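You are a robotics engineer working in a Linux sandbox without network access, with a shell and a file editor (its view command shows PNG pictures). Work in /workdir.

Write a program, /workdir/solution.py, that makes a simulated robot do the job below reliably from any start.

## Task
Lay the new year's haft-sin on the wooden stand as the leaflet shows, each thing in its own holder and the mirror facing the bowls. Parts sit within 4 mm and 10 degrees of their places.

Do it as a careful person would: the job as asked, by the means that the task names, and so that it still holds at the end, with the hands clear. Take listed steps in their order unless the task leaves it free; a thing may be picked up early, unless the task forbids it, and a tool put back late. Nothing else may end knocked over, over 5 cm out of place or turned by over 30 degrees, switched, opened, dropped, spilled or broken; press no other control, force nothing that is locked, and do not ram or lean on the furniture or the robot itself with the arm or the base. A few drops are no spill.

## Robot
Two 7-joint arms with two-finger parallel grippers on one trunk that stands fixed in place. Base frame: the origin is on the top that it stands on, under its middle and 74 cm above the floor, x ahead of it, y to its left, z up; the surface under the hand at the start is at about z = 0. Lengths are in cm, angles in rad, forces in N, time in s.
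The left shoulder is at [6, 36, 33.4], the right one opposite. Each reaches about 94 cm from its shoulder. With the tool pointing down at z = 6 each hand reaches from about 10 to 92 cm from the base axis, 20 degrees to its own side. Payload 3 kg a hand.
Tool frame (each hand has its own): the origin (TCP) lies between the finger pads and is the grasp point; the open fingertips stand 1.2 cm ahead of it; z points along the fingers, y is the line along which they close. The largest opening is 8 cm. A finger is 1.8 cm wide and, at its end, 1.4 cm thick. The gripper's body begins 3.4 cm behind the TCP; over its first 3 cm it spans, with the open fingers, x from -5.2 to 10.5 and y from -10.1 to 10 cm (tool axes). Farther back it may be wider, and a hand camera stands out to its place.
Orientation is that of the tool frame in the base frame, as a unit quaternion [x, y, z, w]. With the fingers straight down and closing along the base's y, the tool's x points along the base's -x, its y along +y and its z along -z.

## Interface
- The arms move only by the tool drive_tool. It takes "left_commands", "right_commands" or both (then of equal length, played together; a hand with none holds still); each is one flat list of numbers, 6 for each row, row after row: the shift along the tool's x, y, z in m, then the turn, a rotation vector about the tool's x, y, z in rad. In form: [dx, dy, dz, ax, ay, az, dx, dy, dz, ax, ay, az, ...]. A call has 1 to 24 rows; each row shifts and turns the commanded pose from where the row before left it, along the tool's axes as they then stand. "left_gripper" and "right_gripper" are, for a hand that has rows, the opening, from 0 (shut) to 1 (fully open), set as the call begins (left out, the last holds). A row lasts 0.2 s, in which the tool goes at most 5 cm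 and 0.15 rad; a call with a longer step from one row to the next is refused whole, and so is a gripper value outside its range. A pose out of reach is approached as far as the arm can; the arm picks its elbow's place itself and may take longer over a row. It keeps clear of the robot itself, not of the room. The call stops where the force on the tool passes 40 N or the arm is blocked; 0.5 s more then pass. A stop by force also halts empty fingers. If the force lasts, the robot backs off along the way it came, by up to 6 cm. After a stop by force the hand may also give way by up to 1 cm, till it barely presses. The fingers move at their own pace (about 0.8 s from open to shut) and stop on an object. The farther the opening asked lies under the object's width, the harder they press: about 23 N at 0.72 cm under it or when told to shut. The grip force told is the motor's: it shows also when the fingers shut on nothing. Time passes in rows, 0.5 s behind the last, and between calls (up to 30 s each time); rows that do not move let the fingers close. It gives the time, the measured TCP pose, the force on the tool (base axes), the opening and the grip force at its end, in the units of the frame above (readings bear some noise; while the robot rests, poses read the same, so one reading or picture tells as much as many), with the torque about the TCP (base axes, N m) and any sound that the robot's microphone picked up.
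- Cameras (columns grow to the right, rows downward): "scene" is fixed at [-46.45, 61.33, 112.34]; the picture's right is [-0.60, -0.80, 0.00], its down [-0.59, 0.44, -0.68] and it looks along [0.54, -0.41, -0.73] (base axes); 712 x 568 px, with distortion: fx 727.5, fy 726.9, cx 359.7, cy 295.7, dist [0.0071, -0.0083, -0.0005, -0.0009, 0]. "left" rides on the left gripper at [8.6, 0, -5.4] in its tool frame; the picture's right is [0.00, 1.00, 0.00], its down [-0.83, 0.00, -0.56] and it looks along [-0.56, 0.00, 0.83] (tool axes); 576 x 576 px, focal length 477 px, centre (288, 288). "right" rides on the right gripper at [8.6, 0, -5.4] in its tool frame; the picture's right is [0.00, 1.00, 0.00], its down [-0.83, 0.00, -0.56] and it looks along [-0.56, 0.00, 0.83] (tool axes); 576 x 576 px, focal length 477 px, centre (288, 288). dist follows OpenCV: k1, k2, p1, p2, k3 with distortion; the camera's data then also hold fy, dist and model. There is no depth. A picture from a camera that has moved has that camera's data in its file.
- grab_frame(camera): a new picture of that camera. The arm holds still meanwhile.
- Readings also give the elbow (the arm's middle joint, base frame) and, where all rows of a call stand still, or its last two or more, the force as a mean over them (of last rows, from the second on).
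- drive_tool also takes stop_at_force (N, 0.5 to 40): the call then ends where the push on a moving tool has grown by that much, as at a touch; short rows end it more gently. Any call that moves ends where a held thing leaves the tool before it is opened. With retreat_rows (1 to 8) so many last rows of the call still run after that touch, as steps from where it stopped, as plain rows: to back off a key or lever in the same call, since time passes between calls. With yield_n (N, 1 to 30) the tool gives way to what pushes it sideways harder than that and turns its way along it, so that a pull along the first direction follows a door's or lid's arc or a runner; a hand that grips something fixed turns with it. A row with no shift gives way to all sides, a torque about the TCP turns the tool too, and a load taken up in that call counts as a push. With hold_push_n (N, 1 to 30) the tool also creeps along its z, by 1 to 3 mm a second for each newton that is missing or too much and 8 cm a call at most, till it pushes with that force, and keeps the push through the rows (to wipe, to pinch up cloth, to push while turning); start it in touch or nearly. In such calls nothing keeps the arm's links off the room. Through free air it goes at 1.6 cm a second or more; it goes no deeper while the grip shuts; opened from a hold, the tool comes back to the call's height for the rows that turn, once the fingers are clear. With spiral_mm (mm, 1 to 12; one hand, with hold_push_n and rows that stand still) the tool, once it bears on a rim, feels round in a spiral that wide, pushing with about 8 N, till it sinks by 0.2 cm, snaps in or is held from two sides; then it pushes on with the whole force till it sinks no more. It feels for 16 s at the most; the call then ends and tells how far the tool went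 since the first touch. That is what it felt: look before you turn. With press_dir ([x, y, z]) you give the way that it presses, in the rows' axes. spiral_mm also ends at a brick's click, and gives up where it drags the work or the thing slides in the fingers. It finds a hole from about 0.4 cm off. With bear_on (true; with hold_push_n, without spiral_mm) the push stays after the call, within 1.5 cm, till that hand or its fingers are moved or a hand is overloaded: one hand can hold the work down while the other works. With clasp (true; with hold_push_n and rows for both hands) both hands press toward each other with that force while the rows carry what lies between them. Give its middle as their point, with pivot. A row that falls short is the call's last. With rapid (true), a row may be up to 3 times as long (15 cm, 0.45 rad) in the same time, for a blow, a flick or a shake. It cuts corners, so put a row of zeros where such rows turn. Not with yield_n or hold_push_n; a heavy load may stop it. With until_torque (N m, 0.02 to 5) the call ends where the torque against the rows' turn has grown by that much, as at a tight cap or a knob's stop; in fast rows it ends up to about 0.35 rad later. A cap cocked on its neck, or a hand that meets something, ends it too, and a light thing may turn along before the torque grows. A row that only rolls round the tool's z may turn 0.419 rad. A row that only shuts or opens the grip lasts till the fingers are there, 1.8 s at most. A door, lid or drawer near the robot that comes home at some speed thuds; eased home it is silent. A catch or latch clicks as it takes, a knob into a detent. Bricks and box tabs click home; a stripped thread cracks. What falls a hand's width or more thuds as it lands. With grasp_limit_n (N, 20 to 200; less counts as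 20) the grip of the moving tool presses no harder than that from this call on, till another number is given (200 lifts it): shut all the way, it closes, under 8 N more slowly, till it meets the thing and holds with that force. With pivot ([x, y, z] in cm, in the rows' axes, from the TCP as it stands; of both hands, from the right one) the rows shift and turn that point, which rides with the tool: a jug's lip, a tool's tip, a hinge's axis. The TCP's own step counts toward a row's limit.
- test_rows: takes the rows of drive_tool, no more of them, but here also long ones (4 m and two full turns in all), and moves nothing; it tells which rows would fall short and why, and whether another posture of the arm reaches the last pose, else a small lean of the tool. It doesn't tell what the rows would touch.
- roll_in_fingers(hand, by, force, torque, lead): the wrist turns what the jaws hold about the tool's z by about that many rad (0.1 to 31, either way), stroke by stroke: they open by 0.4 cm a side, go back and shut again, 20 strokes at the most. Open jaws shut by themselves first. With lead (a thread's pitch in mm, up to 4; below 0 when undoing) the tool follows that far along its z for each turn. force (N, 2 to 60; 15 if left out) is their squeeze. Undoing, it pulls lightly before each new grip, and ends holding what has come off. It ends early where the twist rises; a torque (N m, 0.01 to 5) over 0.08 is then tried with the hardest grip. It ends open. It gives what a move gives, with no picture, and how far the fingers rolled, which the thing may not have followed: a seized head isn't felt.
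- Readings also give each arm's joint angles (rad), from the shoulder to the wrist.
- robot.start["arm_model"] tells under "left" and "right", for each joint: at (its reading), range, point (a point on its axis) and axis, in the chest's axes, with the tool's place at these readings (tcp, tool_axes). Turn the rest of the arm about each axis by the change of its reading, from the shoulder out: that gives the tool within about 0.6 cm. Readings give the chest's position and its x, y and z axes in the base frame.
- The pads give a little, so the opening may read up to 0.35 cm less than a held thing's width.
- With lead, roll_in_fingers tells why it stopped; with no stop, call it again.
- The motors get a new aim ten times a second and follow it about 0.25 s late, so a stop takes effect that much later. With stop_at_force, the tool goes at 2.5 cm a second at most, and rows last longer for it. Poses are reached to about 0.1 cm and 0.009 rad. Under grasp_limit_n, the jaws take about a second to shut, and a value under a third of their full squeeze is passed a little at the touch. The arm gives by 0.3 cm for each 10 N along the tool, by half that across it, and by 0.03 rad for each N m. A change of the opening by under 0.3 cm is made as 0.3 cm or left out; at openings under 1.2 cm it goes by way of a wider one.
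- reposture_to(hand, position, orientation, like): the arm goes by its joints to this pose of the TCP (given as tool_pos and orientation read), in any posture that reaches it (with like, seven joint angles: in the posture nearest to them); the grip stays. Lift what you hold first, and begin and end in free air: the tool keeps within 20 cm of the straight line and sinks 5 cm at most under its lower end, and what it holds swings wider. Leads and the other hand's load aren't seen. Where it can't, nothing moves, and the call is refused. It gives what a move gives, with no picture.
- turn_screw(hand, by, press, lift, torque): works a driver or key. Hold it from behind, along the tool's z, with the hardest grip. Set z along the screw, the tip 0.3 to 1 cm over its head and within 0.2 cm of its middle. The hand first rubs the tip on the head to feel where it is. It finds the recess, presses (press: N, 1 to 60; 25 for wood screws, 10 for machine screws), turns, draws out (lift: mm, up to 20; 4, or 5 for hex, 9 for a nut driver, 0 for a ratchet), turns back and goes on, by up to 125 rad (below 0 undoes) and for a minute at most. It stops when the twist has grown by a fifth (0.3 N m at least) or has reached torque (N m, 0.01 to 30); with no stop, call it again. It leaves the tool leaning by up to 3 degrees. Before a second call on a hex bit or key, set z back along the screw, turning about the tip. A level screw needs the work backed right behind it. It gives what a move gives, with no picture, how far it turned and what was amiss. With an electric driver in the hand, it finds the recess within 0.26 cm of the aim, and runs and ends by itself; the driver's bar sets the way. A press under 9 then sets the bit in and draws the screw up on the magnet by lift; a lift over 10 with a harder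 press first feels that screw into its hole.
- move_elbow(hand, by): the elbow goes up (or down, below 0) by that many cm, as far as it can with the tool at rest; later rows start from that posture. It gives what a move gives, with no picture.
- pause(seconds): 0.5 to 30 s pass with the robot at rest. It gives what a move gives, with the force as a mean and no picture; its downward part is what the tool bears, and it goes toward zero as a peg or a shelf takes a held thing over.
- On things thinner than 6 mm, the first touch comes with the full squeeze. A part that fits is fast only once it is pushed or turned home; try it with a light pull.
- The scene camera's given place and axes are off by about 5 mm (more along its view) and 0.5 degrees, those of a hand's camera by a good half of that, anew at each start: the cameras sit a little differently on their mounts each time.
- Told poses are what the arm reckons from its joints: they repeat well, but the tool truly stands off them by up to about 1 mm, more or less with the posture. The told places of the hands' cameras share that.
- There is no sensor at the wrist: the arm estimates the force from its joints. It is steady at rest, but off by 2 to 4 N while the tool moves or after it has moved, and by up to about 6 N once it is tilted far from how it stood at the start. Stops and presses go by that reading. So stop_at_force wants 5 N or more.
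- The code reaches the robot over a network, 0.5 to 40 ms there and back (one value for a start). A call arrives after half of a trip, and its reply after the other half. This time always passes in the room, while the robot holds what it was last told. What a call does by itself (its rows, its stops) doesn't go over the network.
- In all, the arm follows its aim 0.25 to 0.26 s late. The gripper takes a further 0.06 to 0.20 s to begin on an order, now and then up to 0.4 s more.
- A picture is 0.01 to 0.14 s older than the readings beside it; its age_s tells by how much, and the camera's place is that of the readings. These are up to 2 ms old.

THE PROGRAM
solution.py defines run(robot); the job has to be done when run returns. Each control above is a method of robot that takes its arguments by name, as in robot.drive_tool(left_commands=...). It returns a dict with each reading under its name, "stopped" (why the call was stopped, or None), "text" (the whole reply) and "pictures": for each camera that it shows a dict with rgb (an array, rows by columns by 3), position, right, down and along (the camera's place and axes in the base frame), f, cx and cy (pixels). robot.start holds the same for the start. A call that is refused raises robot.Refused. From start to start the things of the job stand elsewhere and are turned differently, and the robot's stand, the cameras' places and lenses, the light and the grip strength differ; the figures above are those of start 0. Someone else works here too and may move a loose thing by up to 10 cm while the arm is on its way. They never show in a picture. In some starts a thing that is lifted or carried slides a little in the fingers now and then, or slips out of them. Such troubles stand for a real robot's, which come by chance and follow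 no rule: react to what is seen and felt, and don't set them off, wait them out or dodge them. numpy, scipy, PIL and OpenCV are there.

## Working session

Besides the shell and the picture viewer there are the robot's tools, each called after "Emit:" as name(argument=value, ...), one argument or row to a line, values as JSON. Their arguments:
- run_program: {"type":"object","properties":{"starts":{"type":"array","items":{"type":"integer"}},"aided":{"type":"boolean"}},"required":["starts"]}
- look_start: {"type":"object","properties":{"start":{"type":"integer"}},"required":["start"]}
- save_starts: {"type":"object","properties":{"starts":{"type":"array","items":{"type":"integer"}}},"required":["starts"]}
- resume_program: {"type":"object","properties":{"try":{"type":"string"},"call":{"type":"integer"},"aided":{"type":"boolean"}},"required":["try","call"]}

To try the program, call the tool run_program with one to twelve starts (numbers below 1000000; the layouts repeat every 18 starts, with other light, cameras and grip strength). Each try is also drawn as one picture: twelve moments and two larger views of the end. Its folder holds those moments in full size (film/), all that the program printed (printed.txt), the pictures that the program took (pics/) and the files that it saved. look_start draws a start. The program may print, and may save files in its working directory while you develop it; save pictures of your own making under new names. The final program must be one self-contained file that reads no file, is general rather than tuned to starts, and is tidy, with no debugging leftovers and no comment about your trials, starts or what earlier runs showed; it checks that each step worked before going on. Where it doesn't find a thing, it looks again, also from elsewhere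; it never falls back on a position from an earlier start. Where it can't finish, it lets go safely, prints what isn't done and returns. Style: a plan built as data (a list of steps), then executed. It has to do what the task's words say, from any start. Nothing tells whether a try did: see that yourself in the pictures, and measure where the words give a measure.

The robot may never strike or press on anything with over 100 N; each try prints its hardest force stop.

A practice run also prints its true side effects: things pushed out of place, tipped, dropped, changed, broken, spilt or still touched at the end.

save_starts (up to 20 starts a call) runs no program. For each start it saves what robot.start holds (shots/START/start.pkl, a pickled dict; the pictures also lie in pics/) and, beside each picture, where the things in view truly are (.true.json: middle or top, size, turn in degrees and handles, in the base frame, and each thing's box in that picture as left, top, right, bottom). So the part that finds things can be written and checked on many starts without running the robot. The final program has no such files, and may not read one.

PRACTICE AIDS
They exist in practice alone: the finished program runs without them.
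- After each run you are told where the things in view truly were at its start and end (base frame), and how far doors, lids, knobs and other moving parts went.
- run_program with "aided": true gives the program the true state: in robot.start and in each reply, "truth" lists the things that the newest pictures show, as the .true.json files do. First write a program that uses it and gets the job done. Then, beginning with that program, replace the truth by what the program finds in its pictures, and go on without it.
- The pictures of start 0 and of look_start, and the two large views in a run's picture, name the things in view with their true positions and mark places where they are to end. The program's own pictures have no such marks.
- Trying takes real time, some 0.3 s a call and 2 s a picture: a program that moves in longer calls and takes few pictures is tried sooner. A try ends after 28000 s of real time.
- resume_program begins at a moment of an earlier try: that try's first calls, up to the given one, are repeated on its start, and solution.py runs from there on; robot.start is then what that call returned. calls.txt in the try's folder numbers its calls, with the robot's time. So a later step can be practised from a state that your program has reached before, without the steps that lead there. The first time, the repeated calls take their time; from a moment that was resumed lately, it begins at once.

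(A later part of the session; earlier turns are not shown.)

Emit:
run_program(
  starts=[18,19,20,21,22,23,24,25,26,27,28,29],
  aided=true,
)

```text
start 18: the program ran to its end; ended at 66 s after 54 calls; force stops 0; side effects: none; picture: runs/006_start18/film.png
truly, at the start (base frame, cm): sumac bowl middle [16.3, -22.8, 2.3], turned -127.0 degrees; samanu bowl middle [30.3, 47.8, 2.0], turned -42.0 degrees; coin bowl middle [23.1, -37.1, 2.0], turned 31.0 degrees; oleaster bowl middle [53.4, 34.6, 2.4], turned -94.0 degrees; vinegar bowl middle [12.2, 6.7, 1.8], turned 22.0 degrees; garlic bowl middle [28.0, -18.9, 2.9], turned -2.0 degrees; wheatgrass bowl middle [56.0, 17.1, 4.4], turned 66.0 degrees; small apple middle [17.6, 51.6, 2.6], turned 153.0 degrees; brass mirror middle [43.4, 42.4, 9.1], turned -100.0 degrees; red taper candle middle [41.6, 49.4, 6.3], turned -100.0 degrees; blue wooden egg middle [40.5, -33.9, 2.7], turned 58.0 degrees; red taper candle middle [39.3, 36.6, 6.3], turned -100.0 degrees; yellow wooden egg middle [30.4, -29.0, 2.7], turned 10.0 degrees; leaflet middle [61.2, -17.0, 13.3], turned -81.0 degrees; candle holder middle [41.6, 42.7, 1.4], turned -100.0 degrees; wooden stand middle [33.2, 10.0, 2.1], turned -90.0 degrees
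truly, at the end (base frame, cm): sumac bowl middle [16.3, -22.8, 2.3], turned -127.0 degrees; samanu bowl middle [30.3, 47.8, 2.0], turned -42.0 degrees; coin bowl middle [23.1, -37.1, 2.0], turned 31.0 degrees; oleaster bowl middle [53.4, 34.6, 2.4], turned -94.0 degrees; vinegar bowl middle [12.2, 6.7, 1.8], turned 22.0 degrees; garlic bowl middle [28.0, -18.9, 2.9], turned -2.0 degrees; wheatgrass bowl middle [56.0, 17.1, 4.4], turned 66.0 degrees; small apple middle [17.6, 51.6, 2.6], turned 153.0 degrees; brass mirror middle [43.4, 42.4, 9.1], turned -100.0 degrees; red taper candle middle [41.6, 49.4, 6.3], turned -100.0 degrees; blue wooden egg middle [40.5, -33.9, 2.7], turned 58.0 degrees; red taper candle middle [39.3, 36.6, 6.3], turned -100.0 degrees; yellow wooden egg middle [30.4, -29.0, 2.7], turned 10.0 degrees
ok 16 65.7

start 19: the program ran to its end; ended at 62 s after 54 calls; force stops 0; side effects: none; picture: runs/006_start19/film.png
truly, at the start (base frame, cm): sumac bowl middle [35.7, -37.8, 2.3], turned 8.0 degrees; samanu bowl middle [12.0, 12.5, 2.0], turned 138.0 degrees; coin bowl middle [15.0, -50.7, 2.0], turned 41.0 degrees; oleaster bowl middle [54.3, -5.5, 2.4], turned 155.0 degrees; vinegar bowl middle [45.7, -57.4, 1.8], turned 76.0 degrees; garlic bowl middle [21.4, -38.4, 2.9], turned -179.0 degrees; wheatgrass bowl middle [15.4, 2.8, 4.4], turned 23.0 degrees; small apple middle [25.4, 40.1, 2.6], turned -170.0 degrees; brass mirror middle [42.6, 23.8, 9.1], turned -65.0 degrees; red taper candle middle [37.2, 28.5, 6.3], turned -65.0 degrees; blue wooden egg middle [48.7, -16.5, 2.7], turned 69.0 degrees; red taper candle middle [42.6, 16.7, 6.3], turned -65.0 degrees; yellow wooden egg middle [44.8,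 -44.6, 3.3], turned -97.0 degrees; leaflet middle [65.7, -44.6, 13.3], turned -91.0 degrees; egg rest middle [45.3, -40.8, 1.0], turned -97.0 degrees; candle holder middle [40.9, 23.1, 1.4], turned -65.0 degrees
truly, at the end (base frame, cm): sumac bowl middle [35.7, -37.8, 2.3], turned 8.0 degrees; samanu bowl middle [12.0, 12.5, 2.0], turned 138.0 degrees; coin bowl middle [15.0, -50.7, 2.0], turned 41.0 degrees; oleaster bowl middle [54.3, -5.5, 2.4], turned 155.0 degrees; vinegar bowl middle [45.7, -57.4, 1.8], turned 76.0 degrees; garlic bowl middle [21.4, -38.4, 2.9], turned -179.0 degrees; wheatgrass bowl middle [15.4, 2.8, 4.4], turned 23.0 degrees; small apple middle [25.4, 40.1, 2.6], turned -170.0 degrees; brass mirror middle [42.6, 23.8, 9.1], turned -65.0 degrees; red taper candle middle [37.2, 28.5, 6.3], turned -65.0 degrees; blue wooden egg middle [48.7, -16.5, 2.7], turned 69.0 degrees; red taper candle middle [42.6, 16.7, 6.3], turned -65.0 degrees; yellow wooden egg middle [44.8, -44.6, 3.3], turned -97.0 degrees
ok 16 62.4

start 20: the program ran to its end; ended at 65 s after 54 calls; force stops 0; side effects: none; picture: runs/006_start20/film.png
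truly, at the start (base frame, cm): sumac bowl middle [10.4, -13.2, 2.3], turned 91.0 degrees; samanu bowl middle [50.0, 27.9, 2.0], turned -50.0 degrees; coin bowl middle [44.0, -37.0, 2.0], turned 57.0 degrees; oleaster bowl middle [22.8, 40.2, 2.4], turned -146.0 degrees; vinegar bowl middle [31.2, -36.3, 1.8], turned 39.0 degrees; wheatgrass bowl middle [52.4, 9.4, 4.4], turned -26.0 degrees; small apple middle [25.3, 54.8, 2.6], turned 14.0 degrees; brass mirror middle [46.1, 44.8, 9.1], turned -89.0 degrees; red taper candle middle [42.9, 51.2, 6.3], turned -89.0 degrees; blue wooden egg middle [28.2, -17.2, 2.7], turned -30.0 degrees; red taper candle middle [43.2, 38.2, 6.3], turned -89.0 degrees; yellow wooden egg middle [33.0, -25.2, 2.7], turned 92.0 degrees; leaflet middle [65.3, -25.4, 13.3], turned -86.0 degrees; egg rest middle [43.0, -21.5, 1.0], turned -90.0 degrees; candle holder middle [44.3, 44.7, 1.4], turned -89.0 degrees
truly, at the end (base frame, cm): sumac bowl middle [10.4, -13.2, 2.3], turned 91.0 degrees; samanu bowl middle [50.0, 27.9, 2.0], turned -50.0 degrees; coin bowl middle [44.0, -37.0, 2.0], turned 57.0 degrees; oleaster bowl middle [22.8, 40.2, 2.4], turned -146.0 degrees; vinegar bowl middle [31.2, -36.3, 1.8], turned 39.0 degrees; wheatgrass bowl middle [52.4, 9.4, 4.4], turned -26.0 degrees; small apple middle [25.3, 54.8, 2.6], turned 14.0 degrees; brass mirror middle [46.1, 44.8, 9.1], turned -89.0 degrees; red taper candle middle [42.9, 51.2, 6.3], turned -89.0 degrees; blue wooden egg middle [28.2, -17.2, 2.7], turned -30.0 degrees; red taper candle middle [43.2, 38.2, 6.3], turned -89.0 degrees; yellow wooden egg middle [33.0, -25.2, 2.7], turned 92.0 degrees
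ok 16 65.3

start 21: the program ran to its end; ended at 65 s after 54 calls; force stops 0; side effects: none; picture: runs/006_start21/film.png
truly, at the start (base frame, cm): sumac bowl middle [19.3, -23.6, 2.3], turned -63.0 degrees; samanu bowl middle [55.6, 26.2, 2.0], turned 176.0 degrees; coin bowl middle [13.4, 3.5, 2.0], turned -150.0 degrees; oleaster bowl middle [43.3, 71.7, 2.4], turned 78.0 degrees; vinegar bowl middle [16.2, 17.2, 1.8], turned 44.0 degrees; garlic bowl middle [41.7, -24.0, 2.9], turned 132.0 degrees; wheatgrass bowl middle [67.7, 48.0, 4.4], turned -144.0 degrees; brass mirror middle [42.3, 52.5, 9.1], turned -105.0 degrees; red taper candle middle [41.0, 59.6, 6.3], turned -105.0 degrees; blue wooden egg middle [23.1, -6.9, 2.7], turned -33.0 degrees; red taper candle middle [37.7, 47.0, 6.3], turned -105.0 degrees; yellow wooden egg middle [49.0, -8.6, 2.7], turned 70.0 degrees; leaflet middle [65.1, -8.1, 13.3], turned -86.0 degrees; candle holder middle [40.5, 53.0, 1.4], turned -105.0 degrees; egg rest middle [43.0, -11.5, 1.0], turned -90.0 degrees; wooden stand middle [33.2, 20.0, 2.1], turned -90.0 degrees
truly, at the end (base frame, cm): sumac bowl middle [19.3, -23.6, 2.3], turned -63.0 degrees; samanu bowl middle [55.6, 26.2, 2.0], turned 176.0 degrees; coin bowl middle [13.4, 3.5, 2.0], turned -150.0 degrees; oleaster bowl middle [43.3, 71.7, 2.4], turned 78.0 degrees; vinegar bowl middle [16.2, 17.2, 1.8], turned 44.0 degrees; garlic bowl middle [41.7, -24.0, 2.9], turned 132.0 degrees; wheatgrass bowl middle [67.7, 48.0, 4.4], turned -144.0 degrees; brass mirror middle [42.3, 52.5, 9.1], turned -105.0 degrees; red taper candle middle [41.0, 59.6, 6.3], turned -105.0 degrees; blue wooden egg middle [23.1, -6.9, 2.7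], turned -33.0 degrees; red taper candle middle [37.7, 47.0, 6.3], turned -105.0 degrees; yellow wooden egg middle [49.0, -8.6, 2.7], turned 70.0 degrees
ok 16 65.0

start 22: the program ran to its end; ended at 67 s after 54 calls; force stops 0; side effects: none; picture: runs/006_start22/film.png
truly, at the start (base frame, cm): sumac bowl middle [29.5, -18.7, 2.3], turned -83.0 degrees; samanu bowl middle [26.2, 43.5, 2.0], turned 97.0 degrees; coin bowl middle [8.7, -18.2, 2.0], turned 58.0 degrees; oleaster bowl middle [12.8, 13.2, 2.4], turned -57.0 degrees; vinegar bowl middle [42.3, -36.9, 1.8], turned 118.0 degrees; garlic bowl middle [30.6, -31.2, 2.9], turned -15.0 degrees; wheatgrass bowl middle [58.2, 27.9, 4.4], turned 138.0 degrees; small apple middle [41.0, 62.2, 2.6], turned -171.0 degrees; brass mirror middle [43.5, 43.4, 9.1], turned -84.0 degrees; red taper candle middle [39.9, 49.6, 6.3], turned -84.0 degrees; blue wooden egg middle [54.1, 2.1, 2.7], turned -15.0 degrees; red taper candle middle [41.1, 36.7, 6.3], turned -84.0 degrees; yellow wooden egg middle [17.4, -11.5, 2.7], turned -145.0 degrees; candle holder middle [41.7, 43.3, 1.4], turned -84.0 degrees; leaflet middle [60.5, -27.9, 13.3], turned -84.0 degrees; wooden stand middle [33.2, 10.0, 2.1], turned -90.0 degrees
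truly, at the end (base frame, cm): sumac bowl middle [29.5, -18.7, 2.3], turned -83.0 degrees; coin bowl middle [8.7, -18.2, 2.0], turned 58.0 degrees; oleaster bowl middle [12.8, 13.2, 2.4], turned -57.0 degrees; vinegar bowl middle [42.3, -36.9, 1.8], turned 118.0 degrees; garlic bowl middle [30.6, -31.2, 2.9], turned -15.0 degrees; wheatgrass bowl middle [58.2, 27.9, 4.4], turned 138.0 degrees; small apple middle [41.0, 62.2, 2.6], turned -171.0 degrees; brass mirror middle [43.5, 43.4, 9.1], turned -84.0 degrees; red taper candle middle [39.9, 49.6, 6.3], turned -84.0 degrees; blue wooden egg middle [54.1, 2.1, 2.7], turned -15.0 degrees; red taper candle middle [41.1, 36.7, 6.3], turned -84.0 degrees; yellow wooden egg middle [17.4, -11.5, 2.7], turned -145.0 degrees
ok 16 67.0

start 23: the program ran to its end; ended at 64 s after 54 calls; force stops 0; side effects: none; picture: runs/006_start23/film.png
truly, at the start (base frame, cm): sumac bowl middle [10.1, -8.9, 2.3], turned -145.0 degrees; samanu bowl middle [36.7, 24.8, 2.0], turned 44.0 degrees; coin bowl middle [30.5, -45.8, 2.0], turned 70.0 degrees; oleaster bowl middle [13.5, 19.2, 2.4], turned 95.0 degrees; vinegar bowl middle [8.7, -20.7, 1.8], turned -32.0 degrees; garlic bowl middle [35.1, -34.9, 2.9], turned 173.0 degrees; wheatgrass bowl middle [25.6, 38.7, 4.4], turned -18.0 degrees; small apple middle [35.1, 38.7, 2.6], turned -112.0 degrees; brass mirror middle [51.6, 27.9, 9.1], turned -123.0 degrees; red taper candle middle [52.6, 35.0, 6.3], turned -123.0 degrees; blue wooden egg middle [48.7, -52.7, 2.7], turned -124.0 degrees; red taper candle middle [45.6, 24.0, 6.3], turned -123.0 degrees; yellow wooden egg middle [52.6, -10.7, 2.7], turned -152.0 degrees; wooden stand middle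 [33.2, -5.0, 2.1], turned -90.0 degrees; candle holder middle [50.1, 28.8, 1.4], turned -123.0 degrees; leaflet middle [65.6, -39.1, 13.3], turned -90.0 degrees
truly, at the end (base frame, cm): sumac bowl middle [10.1, -8.9, 2.3], turned -145.0 degrees; samanu bowl middle [36.7, 24.8, 2.0], turned 44.0 degrees; coin bowl middle [30.5, -45.8, 2.0], turned 70.0 degrees; oleaster bowl middle [13.5, 19.2, 2.4], turned 95.0 degrees; vinegar bowl middle [8.7, -20.7, 1.8], turned -32.0 degrees; garlic bowl middle [35.1, -34.9, 2.9], turned 173.0 degrees; wheatgrass bowl middle [25.6, 38.7, 4.4], turned -18.0 degrees; small apple middle [35.1, 38.7, 2.6], turned -112.0 degrees; brass mirror middle [51.6, 27.9, 9.1], turned -123.0 degrees; red taper candle middle [52.6, 35.0, 6.3], turned -123.0 degrees; blue wooden egg middle [48.7, -52.7, 2.7], turned -124.0 degrees; red taper candle middle [45.6, 24.0, 6.3], turned -123.0 degrees; yellow wooden egg middle [52.6, -10.7, 2.7], turned -152.0 degrees
ok 16 63.7

start 24: the program ran to its end; ended at 64 s after 54 calls; force stops 0; side effects: none; picture: runs/006_start24/film.png
truly, at the start (base frame, cm): sumac bowl middle [23.5, -18.1, 2.3], turned 86.0 degrees; samanu bowl middle [13.6, 57.4, 2.0], turned -4.0 degrees; coin bowl middle [35.0, -38.4, 2.0], turned -109.0 degrees; oleaster bowl middle [26.9, 38.0, 2.4], turned -167.0 degrees; vinegar bowl middle [32.0, -16.4, 1.8], turned -103.0 degrees; garlic bowl middle [12.8, -12.2, 2.9], turned -100.0 degrees; wheatgrass bowl middle [32.0, 59.5, 4.4], turned 135.0 degrees; small apple middle [53.4, 27.4, 2.6], turned -4.0 degrees; brass mirror middle [41.1, 41.7, 9.1], turned -80.0 degrees; red taper candle middle [37.0, 47.6, 6.3], turned -80.0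 degrees; blue wooden egg middle [11.0, 1.1, 2.7], turned 117.0 degrees; red taper candle middle [39.3, 34.8, 6.3], turned -80.0 degrees; yellow wooden egg middle [21.6, -33.8, 2.7], turned 114.0 degrees; candle holder middle [39.3, 41.4, 1.4], turned -80.0 degrees; leaflet middle [62.5, -15.0, 13.3], turned -81.0 degrees; wooden stand middle [33.2, 10.0, 2.1], turned -90.0 degrees
truly, at the end (base frame, cm): sumac bowl middle [23.5, -18.1, 2.3], turned 86.0 degrees; samanu bowl middle [13.6, 57.4, 2.0], turned -4.0 degrees; coin bowl middle [35.0, -38.4, 2.0], turned -109.0 degrees; oleaster bowl middle [26.9, 38.0, 2.4], turned -167.0 degrees; vinegar bowl middle [32.0, -16.4, 1.8], turned -103.0 degrees; garlic bowl middle [12.8, -12.2, 2.9], turned -100.0 degrees; wheatgrass bowl middle [32.0, 59.5, 4.4], turned 135.0 degrees; small apple middle [53.4, 27.4, 2.6], turned -4.0 degrees; brass mirror middle [41.1, 41.7, 9.1], turned -80.0 degrees; red taper candle middle [37.0, 47.6, 6.3], turned -80.0 degrees; blue wooden egg middle [11.0, 1.1, 2.7], turned 117.0 degrees; red taper candle middle [39.3, 34.8, 6.3], turned -80.0 degrees; yellow wooden egg middle [21.6, -33.8, 2.7], turned 114.0 degrees
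ok 16 64.0

start 25: the program ran to its end; ended at 63 s after 54 calls; force stops 0; side effects: none; picture: runs/006_start25/film.png
truly, at the start (base frame, cm): sumac bowl middle [30.3, -22.2, 2.3], turned 42.0 degrees; samanu bowl middle [5.4, 16.1, 2.0], turned -12.0 degrees; coin bowl middle [22.6, -35.3, 2.0], turned -67.0 degrees; oleaster bowl middle [63.9, 37.3, 2.4], turned -26.0 degrees; garlic bowl middle [34.6, -32.1, 2.9], turned -91.0 degrees; wheatgrass bowl middle [26.8, 38.9, 4.4], turned 168.0 degrees; small apple middle [18.3, 45.8, 2.6], turned -68.0 degrees; brass mirror middle [44.9, 35.9, 9.1], turned -88.0 degrees; red taper candle middle [41.6, 42.3, 6.3], turned -88.0 degrees; red taper candle middle [42.2, 29.3, 6.3], turned -88.0 degrees; yellow wooden egg middle [48.1, -18.9, 2.7], turned -83.0 degrees; leaflet middle [64.1, -20.7, 13.3], turned -94.0 degrees; candle holder middle [43.1, 35.8, 1.4], turned -88.0 degrees; wooden stand middle [33.2, 5.0, 2.1], turned -90.0 degrees; egg rest middle [43.0, -26.5, 1.0], turned -90.0 degrees
truly, at the end (base frame, cm): sumac bowl middle [30.3, -22.2, 2.3], turned 42.0 degrees; coin bowl middle [22.6, -35.3, 2.0], turned -67.0 degrees; oleaster bowl middle [63.9, 37.3, 2.4], turned -26.0 degrees; vinegar bowl middle [15.1, 2.4, 1.8], turned -96.0 degrees; garlic bowl middle [34.6, -32.1, 2.9], turned -91.0 degrees; wheatgrass bowl middle [26.8, 38.9, 4.4], turned 168.0 degrees; small apple middle [18.3, 45.8, 2.6], turned -68.0 degrees; brass mirror middle [44.9, 35.9, 9.1], turned -88.0 degrees; red taper candle middle [41.6, 42.3, 6.3], turned -88.0 degrees; red taper candle middle [42.2, 29.3, 6.3], turned -88.0 degrees; yellow wooden egg middle [48.1, -18.9, 2.7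], turned -83.0 degrees
ok 16 63.2

start 26: the program ran to its end; ended at 63 s after 54 calls; force stops 0; side effects: none; picture: runs/006_start26/film.png
truly, at the start (base frame, cm): sumac bowl middle [15.5, -67.3, 2.3], turned 118.0 degrees; samanu bowl middle [24.1, 25.6, 2.0], turned -133.0 degrees; coin bowl middle [30.7, -69.8, 2.0], turned -56.0 degrees; oleaster bowl middle [15.1, 11.9, 2.4], turned -169.0 degrees; vinegar bowl middle [50.1, -37.2, 1.8], turned 76.0 degrees; garlic bowl middle [21.5, -52.1, 2.9], turned 41.0 degrees; wheatgrass bowl middle [65.5, -6.4, 4.4], turned 50.0 degrees; brass mirror middle [44.1, 14.0, 9.1], turned -87.0 degrees; blue wooden egg middle [34.3, -45.6, 2.7], turned 36.0 degrees; red taper candle middle [41.4, 7.3, 6.3], turned -87.0 degrees; yellow wooden egg middle [50.9, -47.3, 2.7], turned -96.0 degrees; egg rest middle [43.0, -51.5, 1.0], turned -90.0 degrees; leaflet middle [65.6, -45.1, 13.3], turned -88.0 degrees; wooden stand middle [33.2, -20.0, 2.1], turned -90.0 degrees; candle holder middle [42.3, 13.9, 1.4], turned -87.0 degrees
truly, at the end (base frame, cm): sumac bowl middle [15.5, -67.3, 2.3], turned 118.0 degrees; samanu bowl middle [24.1, 25.6, 2.0], turned -133.0 degrees; coin bowl middle [30.7, -69.8, 2.0], turned -56.0 degrees; oleaster bowl middle [15.1, 11.9, 2.4], turned -169.0 degrees; vinegar bowl middle [50.1, -37.2, 1.8], turned 76.0 degrees; garlic bowl middle [21.5, -52.1, 2.9], turned 41.0 degrees; wheatgrass bowl middle [65.5, -6.4, 4.4], turned 50.0 degrees; small apple middle [33.4, 14.6, 2.6], turned 105.0 degrees; brass mirror middle [44.1, 14.0, 9.1], turned -87.0 degrees; red taper candle middle [40.7, 20.3, 6.3], turned -87.0 degrees; blue wooden egg middle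 [34.3, -45.6, 2.7], turned 36.0 degrees; red taper candle middle [41.4, 7.3, 6.3], turned -87.0 degrees; yellow wooden egg middle [50.9, -47.3, 2.7], turned -96.0 degrees
ok 16 63.1

start 27: the program ran to its end; ended at 63 s after 54 calls; force stops 0; side effects: none; picture: runs/006_start27/film.png
truly, at the start (base frame, cm): sumac bowl middle [16.7, -9.6, 2.3], turned 170.0 degrees; samanu bowl middle [28.7, 41.4, 2.0], turned -35.0 degrees; coin bowl middle [32.5, -18.0, 2.0], turned -67.0 degrees; oleaster bowl middle [12.7, 16.0, 2.4], turned -20.0 degrees; vinegar bowl middle [14.5, 6.1, 1.8], turned 105.0 degrees; garlic bowl middle [50.8, 1.2, 2.9], turned 166.0 degrees; small apple middle [37.7, 46.2, 2.6], turned 165.0 degrees; brass mirror middle [57.5, 42.4, 9.1], turned -77.0 degrees; red taper candle middle [53.1, 48.0, 6.3], turned -77.0 degrees; blue wooden egg middle [49.7, 20.5, 2.7], turned -8.0 degrees; red taper candle middle [56.0, 35.4, 6.3], turned -77.0 degrees; yellow wooden egg middle [2.7, -21.7, 2.7], turned -156.0 degrees; leaflet middle [62.7, -27.1, 13.3], turned -96.0 degrees; candle holder middle [55.7, 42.0, 1.4], turned -77.0 degrees; wooden stand middle [33.2, 10.0, 2.1], turned -90.0 degrees; egg rest middle [43.0, -21.5, 1.0], turned -90.0 degrees
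truly, at the end (base frame, cm): sumac bowl middle [16.7, -9.6, 2.3], turned 170.0 degrees; samanu bowl middle [28.7, 41.4, 2.0], turned -35.0 degrees; coin bowl middle [32.5, -18.0, 2.0], turned -67.0 degrees; oleaster bowl middle [12.7, 16.0, 2.4], turned -20.0 degrees; vinegar bowl middle [14.5, 6.1, 1.8], turned 105.0 degrees; garlic bowl middle [50.8, 1.2, 2.9], turned 166.0 degrees; small apple middle [37.7, 46.2, 2.6], turned 165.0 degrees; brass mirror middle [57.5, 42.4, 9.1], turned -77.0 degrees; red taper candle middle [53.1, 48.0, 6.3], turned -77.0 degrees; blue wooden egg middle [49.7, 20.5, 2.7], turned -8.0 degrees; red taper candle middle [56.0, 35.4, 6.3], turned -77.0 degrees; yellow wooden egg middle [2.7, -21.7, 2.7], turned -156.0 degrees
ok 16 63.1

start 28: the program ran to its end; ended at 64 s after 54 calls; force stops 0; side effects: none; picture: runs/006_start28/film.png
truly, at the start (base frame, cm): sumac bowl middle [16.6, -23.4, 2.3], turned -80.0 degrees; samanu bowl middle [21.6, 35.2, 2.0], turned 59.0 degrees; coin bowl middle [40.7, -59.5, 2.0], turned 96.0 degrees; oleaster bowl middle [32.9, 43.5, 2.4], turned -33.0 degrees; vinegar bowl middle [12.9, -6.9, 1.8], turned -101.0 degrees; garlic bowl middle [31.9, -56.2, 2.9], turned 3.0 degrees; small apple middle [35.9, 29.4, 2.6], turned 115.0 degrees; brass mirror middle [54.3, 20.9, 9.1], turned -73.0 degrees; red taper candle middle [49.6, 26.3, 6.3], turned -73.0 degrees; red taper candle middle [53.4, 13.9, 6.3], turned -73.0 degrees; yellow wooden egg middle [24.7, -41.4, 2.7], turned -8.0 degrees; leaflet middle [65.6, -40.6, 13.3], turned -87.0 degrees; candle holder middle [52.6, 20.4, 1.4], turned -73.0 degrees; egg rest middle [43.0, -41.5, 1.0], turned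 -90.0 degrees; wooden stand middle [33.2, -10.0, 2.1], turned -90.0 degrees
truly, at the end (base frame, cm): sumac bowl middle [16.6, -23.4, 2.3], turned -80.0 degrees; samanu bowl middle [21.6, 35.2, 2.0], turned 59.0 degrees; coin bowl middle [40.7, -59.5, 2.0], turned 96.0 degrees; oleaster bowl middle [32.9, 43.5, 2.4], turned -33.0 degrees; vinegar bowl middle [12.9, -6.9, 1.8], turned -101.0 degrees; garlic bowl middle [31.9, -56.2, 2.9], turned 3.0 degrees; wheatgrass bowl middle [22.0, 21.1, 4.4], turned 6.0 degrees; small apple middle [35.9, 29.4, 2.6], turned 115.0 degrees; brass mirror middle [54.3, 20.9, 9.1], turned -73.0 degrees; red taper candle middle [49.6, 26.3, 6.3], turned -73.0 degrees; blue wooden egg middle [49.1, -10.2, 2.7], turned 2.0 degrees; red taper candle middle [53.4, 13.9, 6.3], turned -73.0 degrees; yellow wooden egg middle [24.7, -41.4, 2.7], turned -8.0 degrees
ok 16 63.7

start 29: the program ran to its end; ended at 63 s after 54 calls; force stops 0; side effects: none; picture: runs/006_start29/film.png
truly, at the start (base frame, cm): sumac bowl middle [14.0, -19.7, 2.3], turned -90.0 degrees; samanu bowl middle [13.5, 6.5, 2.0], turned -18.0 degrees; coin bowl middle [22.8, -48.3, 2.0], turned -1.0 degrees; oleaster bowl middle [15.9, -6.1, 2.4], turned 30.0 degrees; vinegar bowl middle [36.7, -65.5, 1.8], turned 129.0 degrees; wheatgrass bowl middle [28.5, 7.6, 4.4], turned 47.0 degrees; small apple middle [30.3, 19.2, 2.6], turned -143.0 degrees; brass mirror middle [49.1, 11.3, 9.1], turned -84.0 degrees; red taper candle middle [45.4, 17.4, 6.3], turned -84.0 degrees; blue wooden egg middle [49.6, -57.7, 2.7], turned -33.0 degrees; red taper candle middle [46.8, 4.5, 6.3], turned -84.0 degrees; yellow wooden egg middle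 [48.2, -25.7, 2.7], turned -61.0 degrees; leaflet middle [65.1, -39.0, 13.3], turned -90.0 degrees; egg rest middle [43.0, -51.5, 1.0], turned -90.0 degrees; wooden stand middle [33.2, -20.0, 2.1], turned -90.0 degrees; candle holder middle [47.3, 11.1, 1.4], turned -84.0 degrees
truly, at the end (base frame, cm): sumac bowl middle [14.0, -19.7, 2.3], turned -90.0 degrees; samanu bowl middle [13.5, 6.5, 2.0], turned -18.0 degrees; coin bowl middle [22.8, -48.3, 2.0], turned -1.0 degrees; oleaster bowl middle [15.9, -6.1, 2.4], turned 30.0 degrees; vinegar bowl middle [36.7, -65.5, 1.8], turned 129.0 degrees; wheatgrass bowl middle [28.5, 7.6, 4.4], turned 47.0 degrees; small apple middle [30.3, 19.2, 2.6], turned -143.0 degrees; brass mirror middle [49.1, 11.3, 9.1], turned -84.0 degrees; red taper candle middle [45.4, 17.4, 6.3], turned -84.0 degrees; blue wooden egg middle [49.6, -57.7, 2.7], turned -33.0 degrees; red taper candle middle [46.8, 4.5, 6.3], turned -84.0 degrees; yellow wooden egg middle [48.2, -25.7, 2.7], turned -61.0 degrees
ok 16 63.3
```

```bash
cd /workdir; ls; ls dev
```

```text
dev
pics
runs
shots
solution.py
start0
__pycache__
a.png
b.png
ba1.npy
ba1.py
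ba2.py
ba3.py
base.py
build.sh
hs.py
kin.py
leaf.py
m0.png
m1.png
m2.png
mont.py
p1_shapes.py
p2_arm.py
rect.py
sheet.py
t1.py
vis.py
```

```bash
cd /workdir/dev; cat p1_shapes.py
```

```text
"""Lay the haft-sin on its wooden stand, step by step as the leaflet shows.

The hand cameras find everything and are calibrated on the stand's rings. For each thing a
planner picks the arm and the slant of the hand that keep clear of the rest. The thing is
measured again before the grasp, in the fingers over its holder, and after it is let go.

Lengths are in cm and angles in rad; poses are 4 x 4 matrices in the base frame.
"""
from dataclasses import dataclass, field

import cv2
import numpy as np
from scipy.spatial.transform import Rotation

# ------------------------------------------------------------------------------ the plan

PLAN = [
    {"step": 2, "thing": "mirror", "holder": "slot"},
    {"step": 3, "thing": "candle", "holder": "left socket"},
    {"step": 3, "thing": "candle", "holder": "right socket"},
    {"step": 4, "thing": "wheatgrass", "holder": "back middle ring"},
    {"step": 5, "thing": "apple", "holder": "back right ring"},
    {"step": 5, "thing": "garlic", "holder": "back left ring"},
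    {"step": 6, "thing": "yellow egg", "holder": "right cup"},
    {"step": 6, "thing": "blue egg", "holder": "left cup"},
    {"step": 7, "thing": "samanu", "holder": "second front ring"},
    {"step": 7, "thing": "sumac", "holder": "first front ring"},
    {"step": 8, "thing": "vinegar", "holder": "fifth front ring"},
    {"step": 8, "thing": "oleaster", "holder": "fourth front ring"},
    {"step": 8, "thing": "coins", "holder": "third front ring"},
]

# ------------------------------------------------------------------------------ geometry

UP = np.array([0.0, 0.0, 1.0])
DEG = np.pi / 180


def pose(place=(0, 0, 0), turn=(0, 0, 0)):
    """The pose with this origin, turned by a rotation vector."""
    out = np.eye(4)
    out[:3, :3] = cv2.Rodrigues(np.array(turn, float))[0]
    out[:3, 3] = place
    return out


def moved(frame, points):
    """Points of one frame, or of a stack of frames, in the frame above."""
    return points @ np.swapaxes(frame[..., :3, :3], -1, -2) + frame[..., None, :3, 3]


def shifted(frame, by):
    out = frame.copy()
    out[..., :3, 3] += by
    return out


def heading(frame):
    return np.arctan2(frame[1, 0], frame[0, 0])


def tilt(frame):
    return np.arccos(np.clip(frame[2, 2], -1, 1))


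def wrapped(angle):
    return (angle + np.pi) % (2 * np.pi) - np.pi


def turn_between(a, b):
    """The rotation vector, in the axes of pose a, that takes it to pose b."""
    return Rotation.from_matrix(a[:3, :3].T @ b[:3, :3]).as_rotvec()


def tool_pose(stance):
    """Tool poses with level jaws for stances (x, y, z, yaw, lean).

    At no lean the fingers point down; a lean over zero lowers the camera's side.
    """
    stance = np.asarray(stance, float)
    cy, sy = np.cos(stance[..., 3]), np.sin(stance[..., 3])
    cl, sl = np.cos(stance[..., 4]), np.sin(stance[..., 4])
    out = np.zeros(stance.shape[:-1] + (4, 4))
    out[..., :3, 0] = np.stack([-cl * cy, -cl * sy, -sl], -1)
    out[..., :3, 1] = np.stack([-sy, cy, 0 * cy], -1)
    out[..., :3, 2] = np.stack([sl * cy, sl * sy, -cl], -1)
    out[..., :3, 3] = stance[..., :3]
    out[..., 3, 3] = 1
    return out


def grid(xs, ys, zs):
    return np.stack(np.meshgrid(xs, ys, zs, indexing="ij"), -1).reshape(-1, 3).astype(float)


def circle(radius, z, centre=(0, 0), count=48):
    angle = np.linspace(0, 2 * np.pi, count, endpoint=False)
    return np.c_[centre[0] + radius * np.cos(angle), centre[1] + radius * np.sin(angle),
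                 np.full(count, z)]


def lathe(profile, count=48):
    """Points on a turned shape, from its (radius, height) profile."""
    return np.vstack([circle(radius, z, count=count) for radius, z in profile])


@dataclass
class Solid:
    """A box or a cylinder about its z axis, given by half sizes, grown by a rounding."""
    frame: np.ndarray
    half: tuple
    round: bool = False
    grown: float = 0.0

    def at(self, frame):
        return Solid(frame @ self.frame, self.half, self.round, self.grown)

    def distance(self, points):
        local = np.abs((points - self.frame[:3, 3]) @ self.frame[:3, :3])
        if self.round:
            local = np.stack([np.hypot(local[..., 0], local[..., 1]), local[..., 2]], -1)
        out = local - self.half
        outside = np.sqrt(np.square(np.maximum(out, 0)).sum(-1))
        return outside + np.minimum(out.max(-1), 0) - self.grown


def box(x, y, z):
    spans = np.array([x, y, z], float)
    return Solid(pose(spans.mean(1)), tuple(np.ptp(spans, axis=1) / 2))


def post(radius, z, centre=(0, 0)):
    return Solid(pose((*centre, np.mean(z))), (radius, (z[1] - z[0]) / 2), round=True)


def ball(centre, radius):
    return Solid(pose(centre), (0, 0, 0), grown=radius)


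def clearance(points, solids, radii=0.0, enough=6.0):
    """The least distance from the solids for each set of points (..., n, 3)."""
    least = np.full(points.shape[:-2], enough)
    flat = points.reshape(-1, 3)
    low, high = flat.min(0), flat.max(0)
    middle, reach = (low + high) / 2, np.linalg.norm(high - low) / 2 + np.max(radii) + enough
    for solid in solids:
        if solid.distance(middle) < reach:
            least = np.minimum(least, (solid.distance(points) - radii).min(-1))
    return least


# ------------------------------------------------------------------------------ the things

@dataclass
class Holder:
    """A holder in the stand's frame: x towards the mirror's edge, y to the left."""
    x: float
    y: float
    top: float
    outer: float = 1.96
    inner: float = 1.68


STAND_TOP = 2.0
HOLDERS = {
    "slot": Holder(8.0, 0.0, 3.6, outer=0, inner=0),
    "left socket": Holder(7.6, 11.5, 4.2, 1.36, 1.0),
    "right socket": Holder(7.6, -11.5, 4.2, 1.36, 1.0),
    "left cup": Holder(1.8, 16.5, 3.2, 2.36, 1.92),
    "back left ring": Holder(1.3, 8.5, 2.6),
    "back middle ring": Holder(1.0, 0.0, 2.6),
    "back right ring": Holder(1.3, -8.5, 2.8, 2.96, 2.53),
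    "right cup": Holder(1.8, -16.5, 3.2, 2.36, 1.92),
    "first front ring": Holder(-5.7, 16.0, 2.6),
    "second front ring": Holder(-6.4, 8.0, 2.6),
    "third front ring": Holder(-6.8, 0.0, 2.6),
    "fourth front ring": Holder(-6.4, -8.0, 2.6),
    "fifth front ring": Holder(-5.7, -16.0, 2.6),
}


def holder_outlines(holder):
    if holder.outer:
        return [circle(r, holder.top, (holder.x, holder.y)) for r in (holder.outer, holder.inner)]
    return [grid([holder.x - a, holder.x + a], [-b, b], [holder.top])
            for a, b in ((1.15, 3.83), (0.45, 3.03))]


def holder_solid(holder):
    if holder.outer:
        return post(holder.outer, (0, holder.top), (holder.x, holder.y))
    return box((holder.x - 1.2, holder.x + 1.2), (-3.9, 3.9), (0, holder.top))


@dataclass
class Kind:
    """What is known of a kind of thing, in its own frame with the origin under its foot."""
    outlines: list                 # convex point sets whose outlines show as edges
    solids: list                   # what the hand has to keep clear of
    colour: str                    # the colour that names it ...
    marks: np.ndarray              # ... and the points that show this colour
    grip: float = 0.0              # height at which the jaws take it; 0 if it isn't to be moved
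    width: float = 0.0             # its width there
    short: float = 0.0             # how far the TCP stays behind that point
    leans: tuple = (0, -12, 12, -24, 24, -36, -48)    # leans of the hand worth trying, degrees
    round: bool = True             # whether it is the same from all sides
    count: int = 1
    hull: np.ndarray = field(init=False)

    def __post_init__(self):
        self.hull = np.vstack([points[::4] if len(points) > 40 else points
                               for points in self.outlines])


BOWL = [(1.5, 0.95), (2.23, 1.6), (2.62, 2.4), (2.74, 3.2), (2.76, 3.5)]
BOWL_FOOT = [(1.5, 0.0), (1.5, 0.95)]
EGG = [(0.9, 0.0), (1.3, 0.3), (1.7, 0.8), (2.02, 1.5), (2.1, 2.3), (2.0, 3.2), (1.75, 4.0),
       (1.3, 4.7), (0.7, 5.2), (0.2, 5.45)]
APPLE = [(1.0, 0.0), (1.7, 0.3), (2.15, 0.8), (2.6, 1.6), (2.78, 2.6), (2.68, 3.5), (2.45, 4.3),
         (1.8, 4.9), (1.0, 5.15)]
CANDLE = [(0.88, 0.0), (0.88, 8.6), (0.27, 11.0)]
MIRROR = [(5.2, 2.3), (5.2, 11.35), (4.05, 13.6), (1.6, 15.3), (0.0, 16.6)]
LEAFLET_FACE = pose(turn=(0, 28 * DEG, 0))


def bowl(colour, top, heap=2.0, **more):
    return Kind([lathe(BOWL), circle(2.76, 3.5), lathe(BOWL_FOOT)],
                [post(2.8, (0, 3.6)), post(heap, (0, top))], colour,
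                np.vstack([circle(0.5, top - 0.3, count=4), circle(1.3, top - 0.5, count=8)]),
                **{"grip": 3.4, "width": 5.6, **more})


def egg(colour):
    return Kind([lathe(EGG)], [post(2.15, (0, 4.3)), post(1.5, (0, 5.5))], colour,
                lathe([(0.9, 3.4), (0.5, 4.6)], 6), grip=2.9, width=4.3)


KINDS = {
    "sumac": bowl("sumac", 4.5),
    "samanu": bowl("samanu", 3.9),
    "coins": bowl("gold", 4.1),
    "oleaster": bowl("oleaster", 4.7),
    "vinegar": bowl("vinegar", 3.6),
    "garlic": bowl("garlic", 5.7),
    "wheatgrass": bowl("green", 8.8, heap=2.1, grip=3.2, short=0.5, leans=(-62, -68)),
    "yellow egg": egg("yellow"),
    "blue egg": egg("blue"),
    "apple": Kind([lathe(APPLE)], [post(2.85, (0, 4.4)), post(2.0, (0, 5.2))], "apple",
                  lathe([(1.4, 2.6), (1.0, 4.0)], 6), grip=3.1, width=5.7),
    "candle": Kind([lathe(CANDLE, 24)], [post(0.9, (0, 9.5)), post(0.5, (0, 11))], "candle",
                   grid([0], [0], np.linspace(3, 9.5, 8)), grip=8.0, width=1.8, count=2),
    "mirror": Kind([np.array([(x, s * y, z) for y, z in MIRROR for s in (1, -1)
                              for x in (0.4, -0.4)])],
                   [box((-0.4, 0.4), (-y, y), (0, z)) for y, z in ((5.2, 12.5), (4, 14.7), (2, 16.6))],
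                   "brass", np.zeros((1, 3)), grip=14.2, width=0.8, round=False, leans=(0, -12, 12)),
    "stand": Kind([points for holder in HOLDERS.values() for points in holder_outlines(holder)],
                  [box((-10.2, 10.2), (-20.5, 20.5), (0, STAND_TOP))]
                  + [holder_solid(holder) for holder in HOLDERS.values()],
                  "wood", np.zeros((1, 3)), round=False),
    "leaflet": Kind([moved(LEAFLET_FACE, grid([0], [-21, 21], [0, 30]))],
                    [box((-0.5, 4), (-21.5, 21.5), (0, 30.5)).at(LEAFLET_FACE),
                     box((12, 20), (-21.5, 21.5), (0, 26))],
                    "print", np.zeros((1, 3)), round=False),
    "rack": Kind([grid([-3.5, 3.5], [-8.5, 8.5], [0.8])], [box((-3.5, 3.5), (-8.5, 8.5), (0, 2.8))],
                 "wood", np.zeros((1, 3)), round=False),
    "egg rest": Kind([grid([-3, 3], [-7, 7], [0.6])], [box((-3, 3), (-7, 7), (0, 1.9))],
                     "wood", np.zeros((1, 3)), round=False),
}

TABLE = box((-200, 200), (-200, 200), (-50, 0))
ROOM = [TABLE,
        box((77.5, 200), (-200, 200), (-50, 200)),      # the wall behind the table
        box((72, 200), (-200, 200), (42, 200)),         # its window ledge
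        post(2.5, (0, 130)), post(5.5, (0, 7)), box((-10, 7.6), (-3, 3), (0, 12))]   # camera mast


@dataclass(eq=False)
class Thing:
    name: str
    frame: np.ndarray
    quality: float = 0.0           # how well the picture that placed it agreed
    holder: str = None             # the holder that it has been put in

    @property
    def kind(self):
        return KINDS[self.name]

    @property
    def place(self):
        return self.frame[:3, 3]

    def solids(self):
        return [solid.at(self.frame) for solid in self.kind.solids]


class Trouble(Exception):
    """A step did not go as it should."""
```

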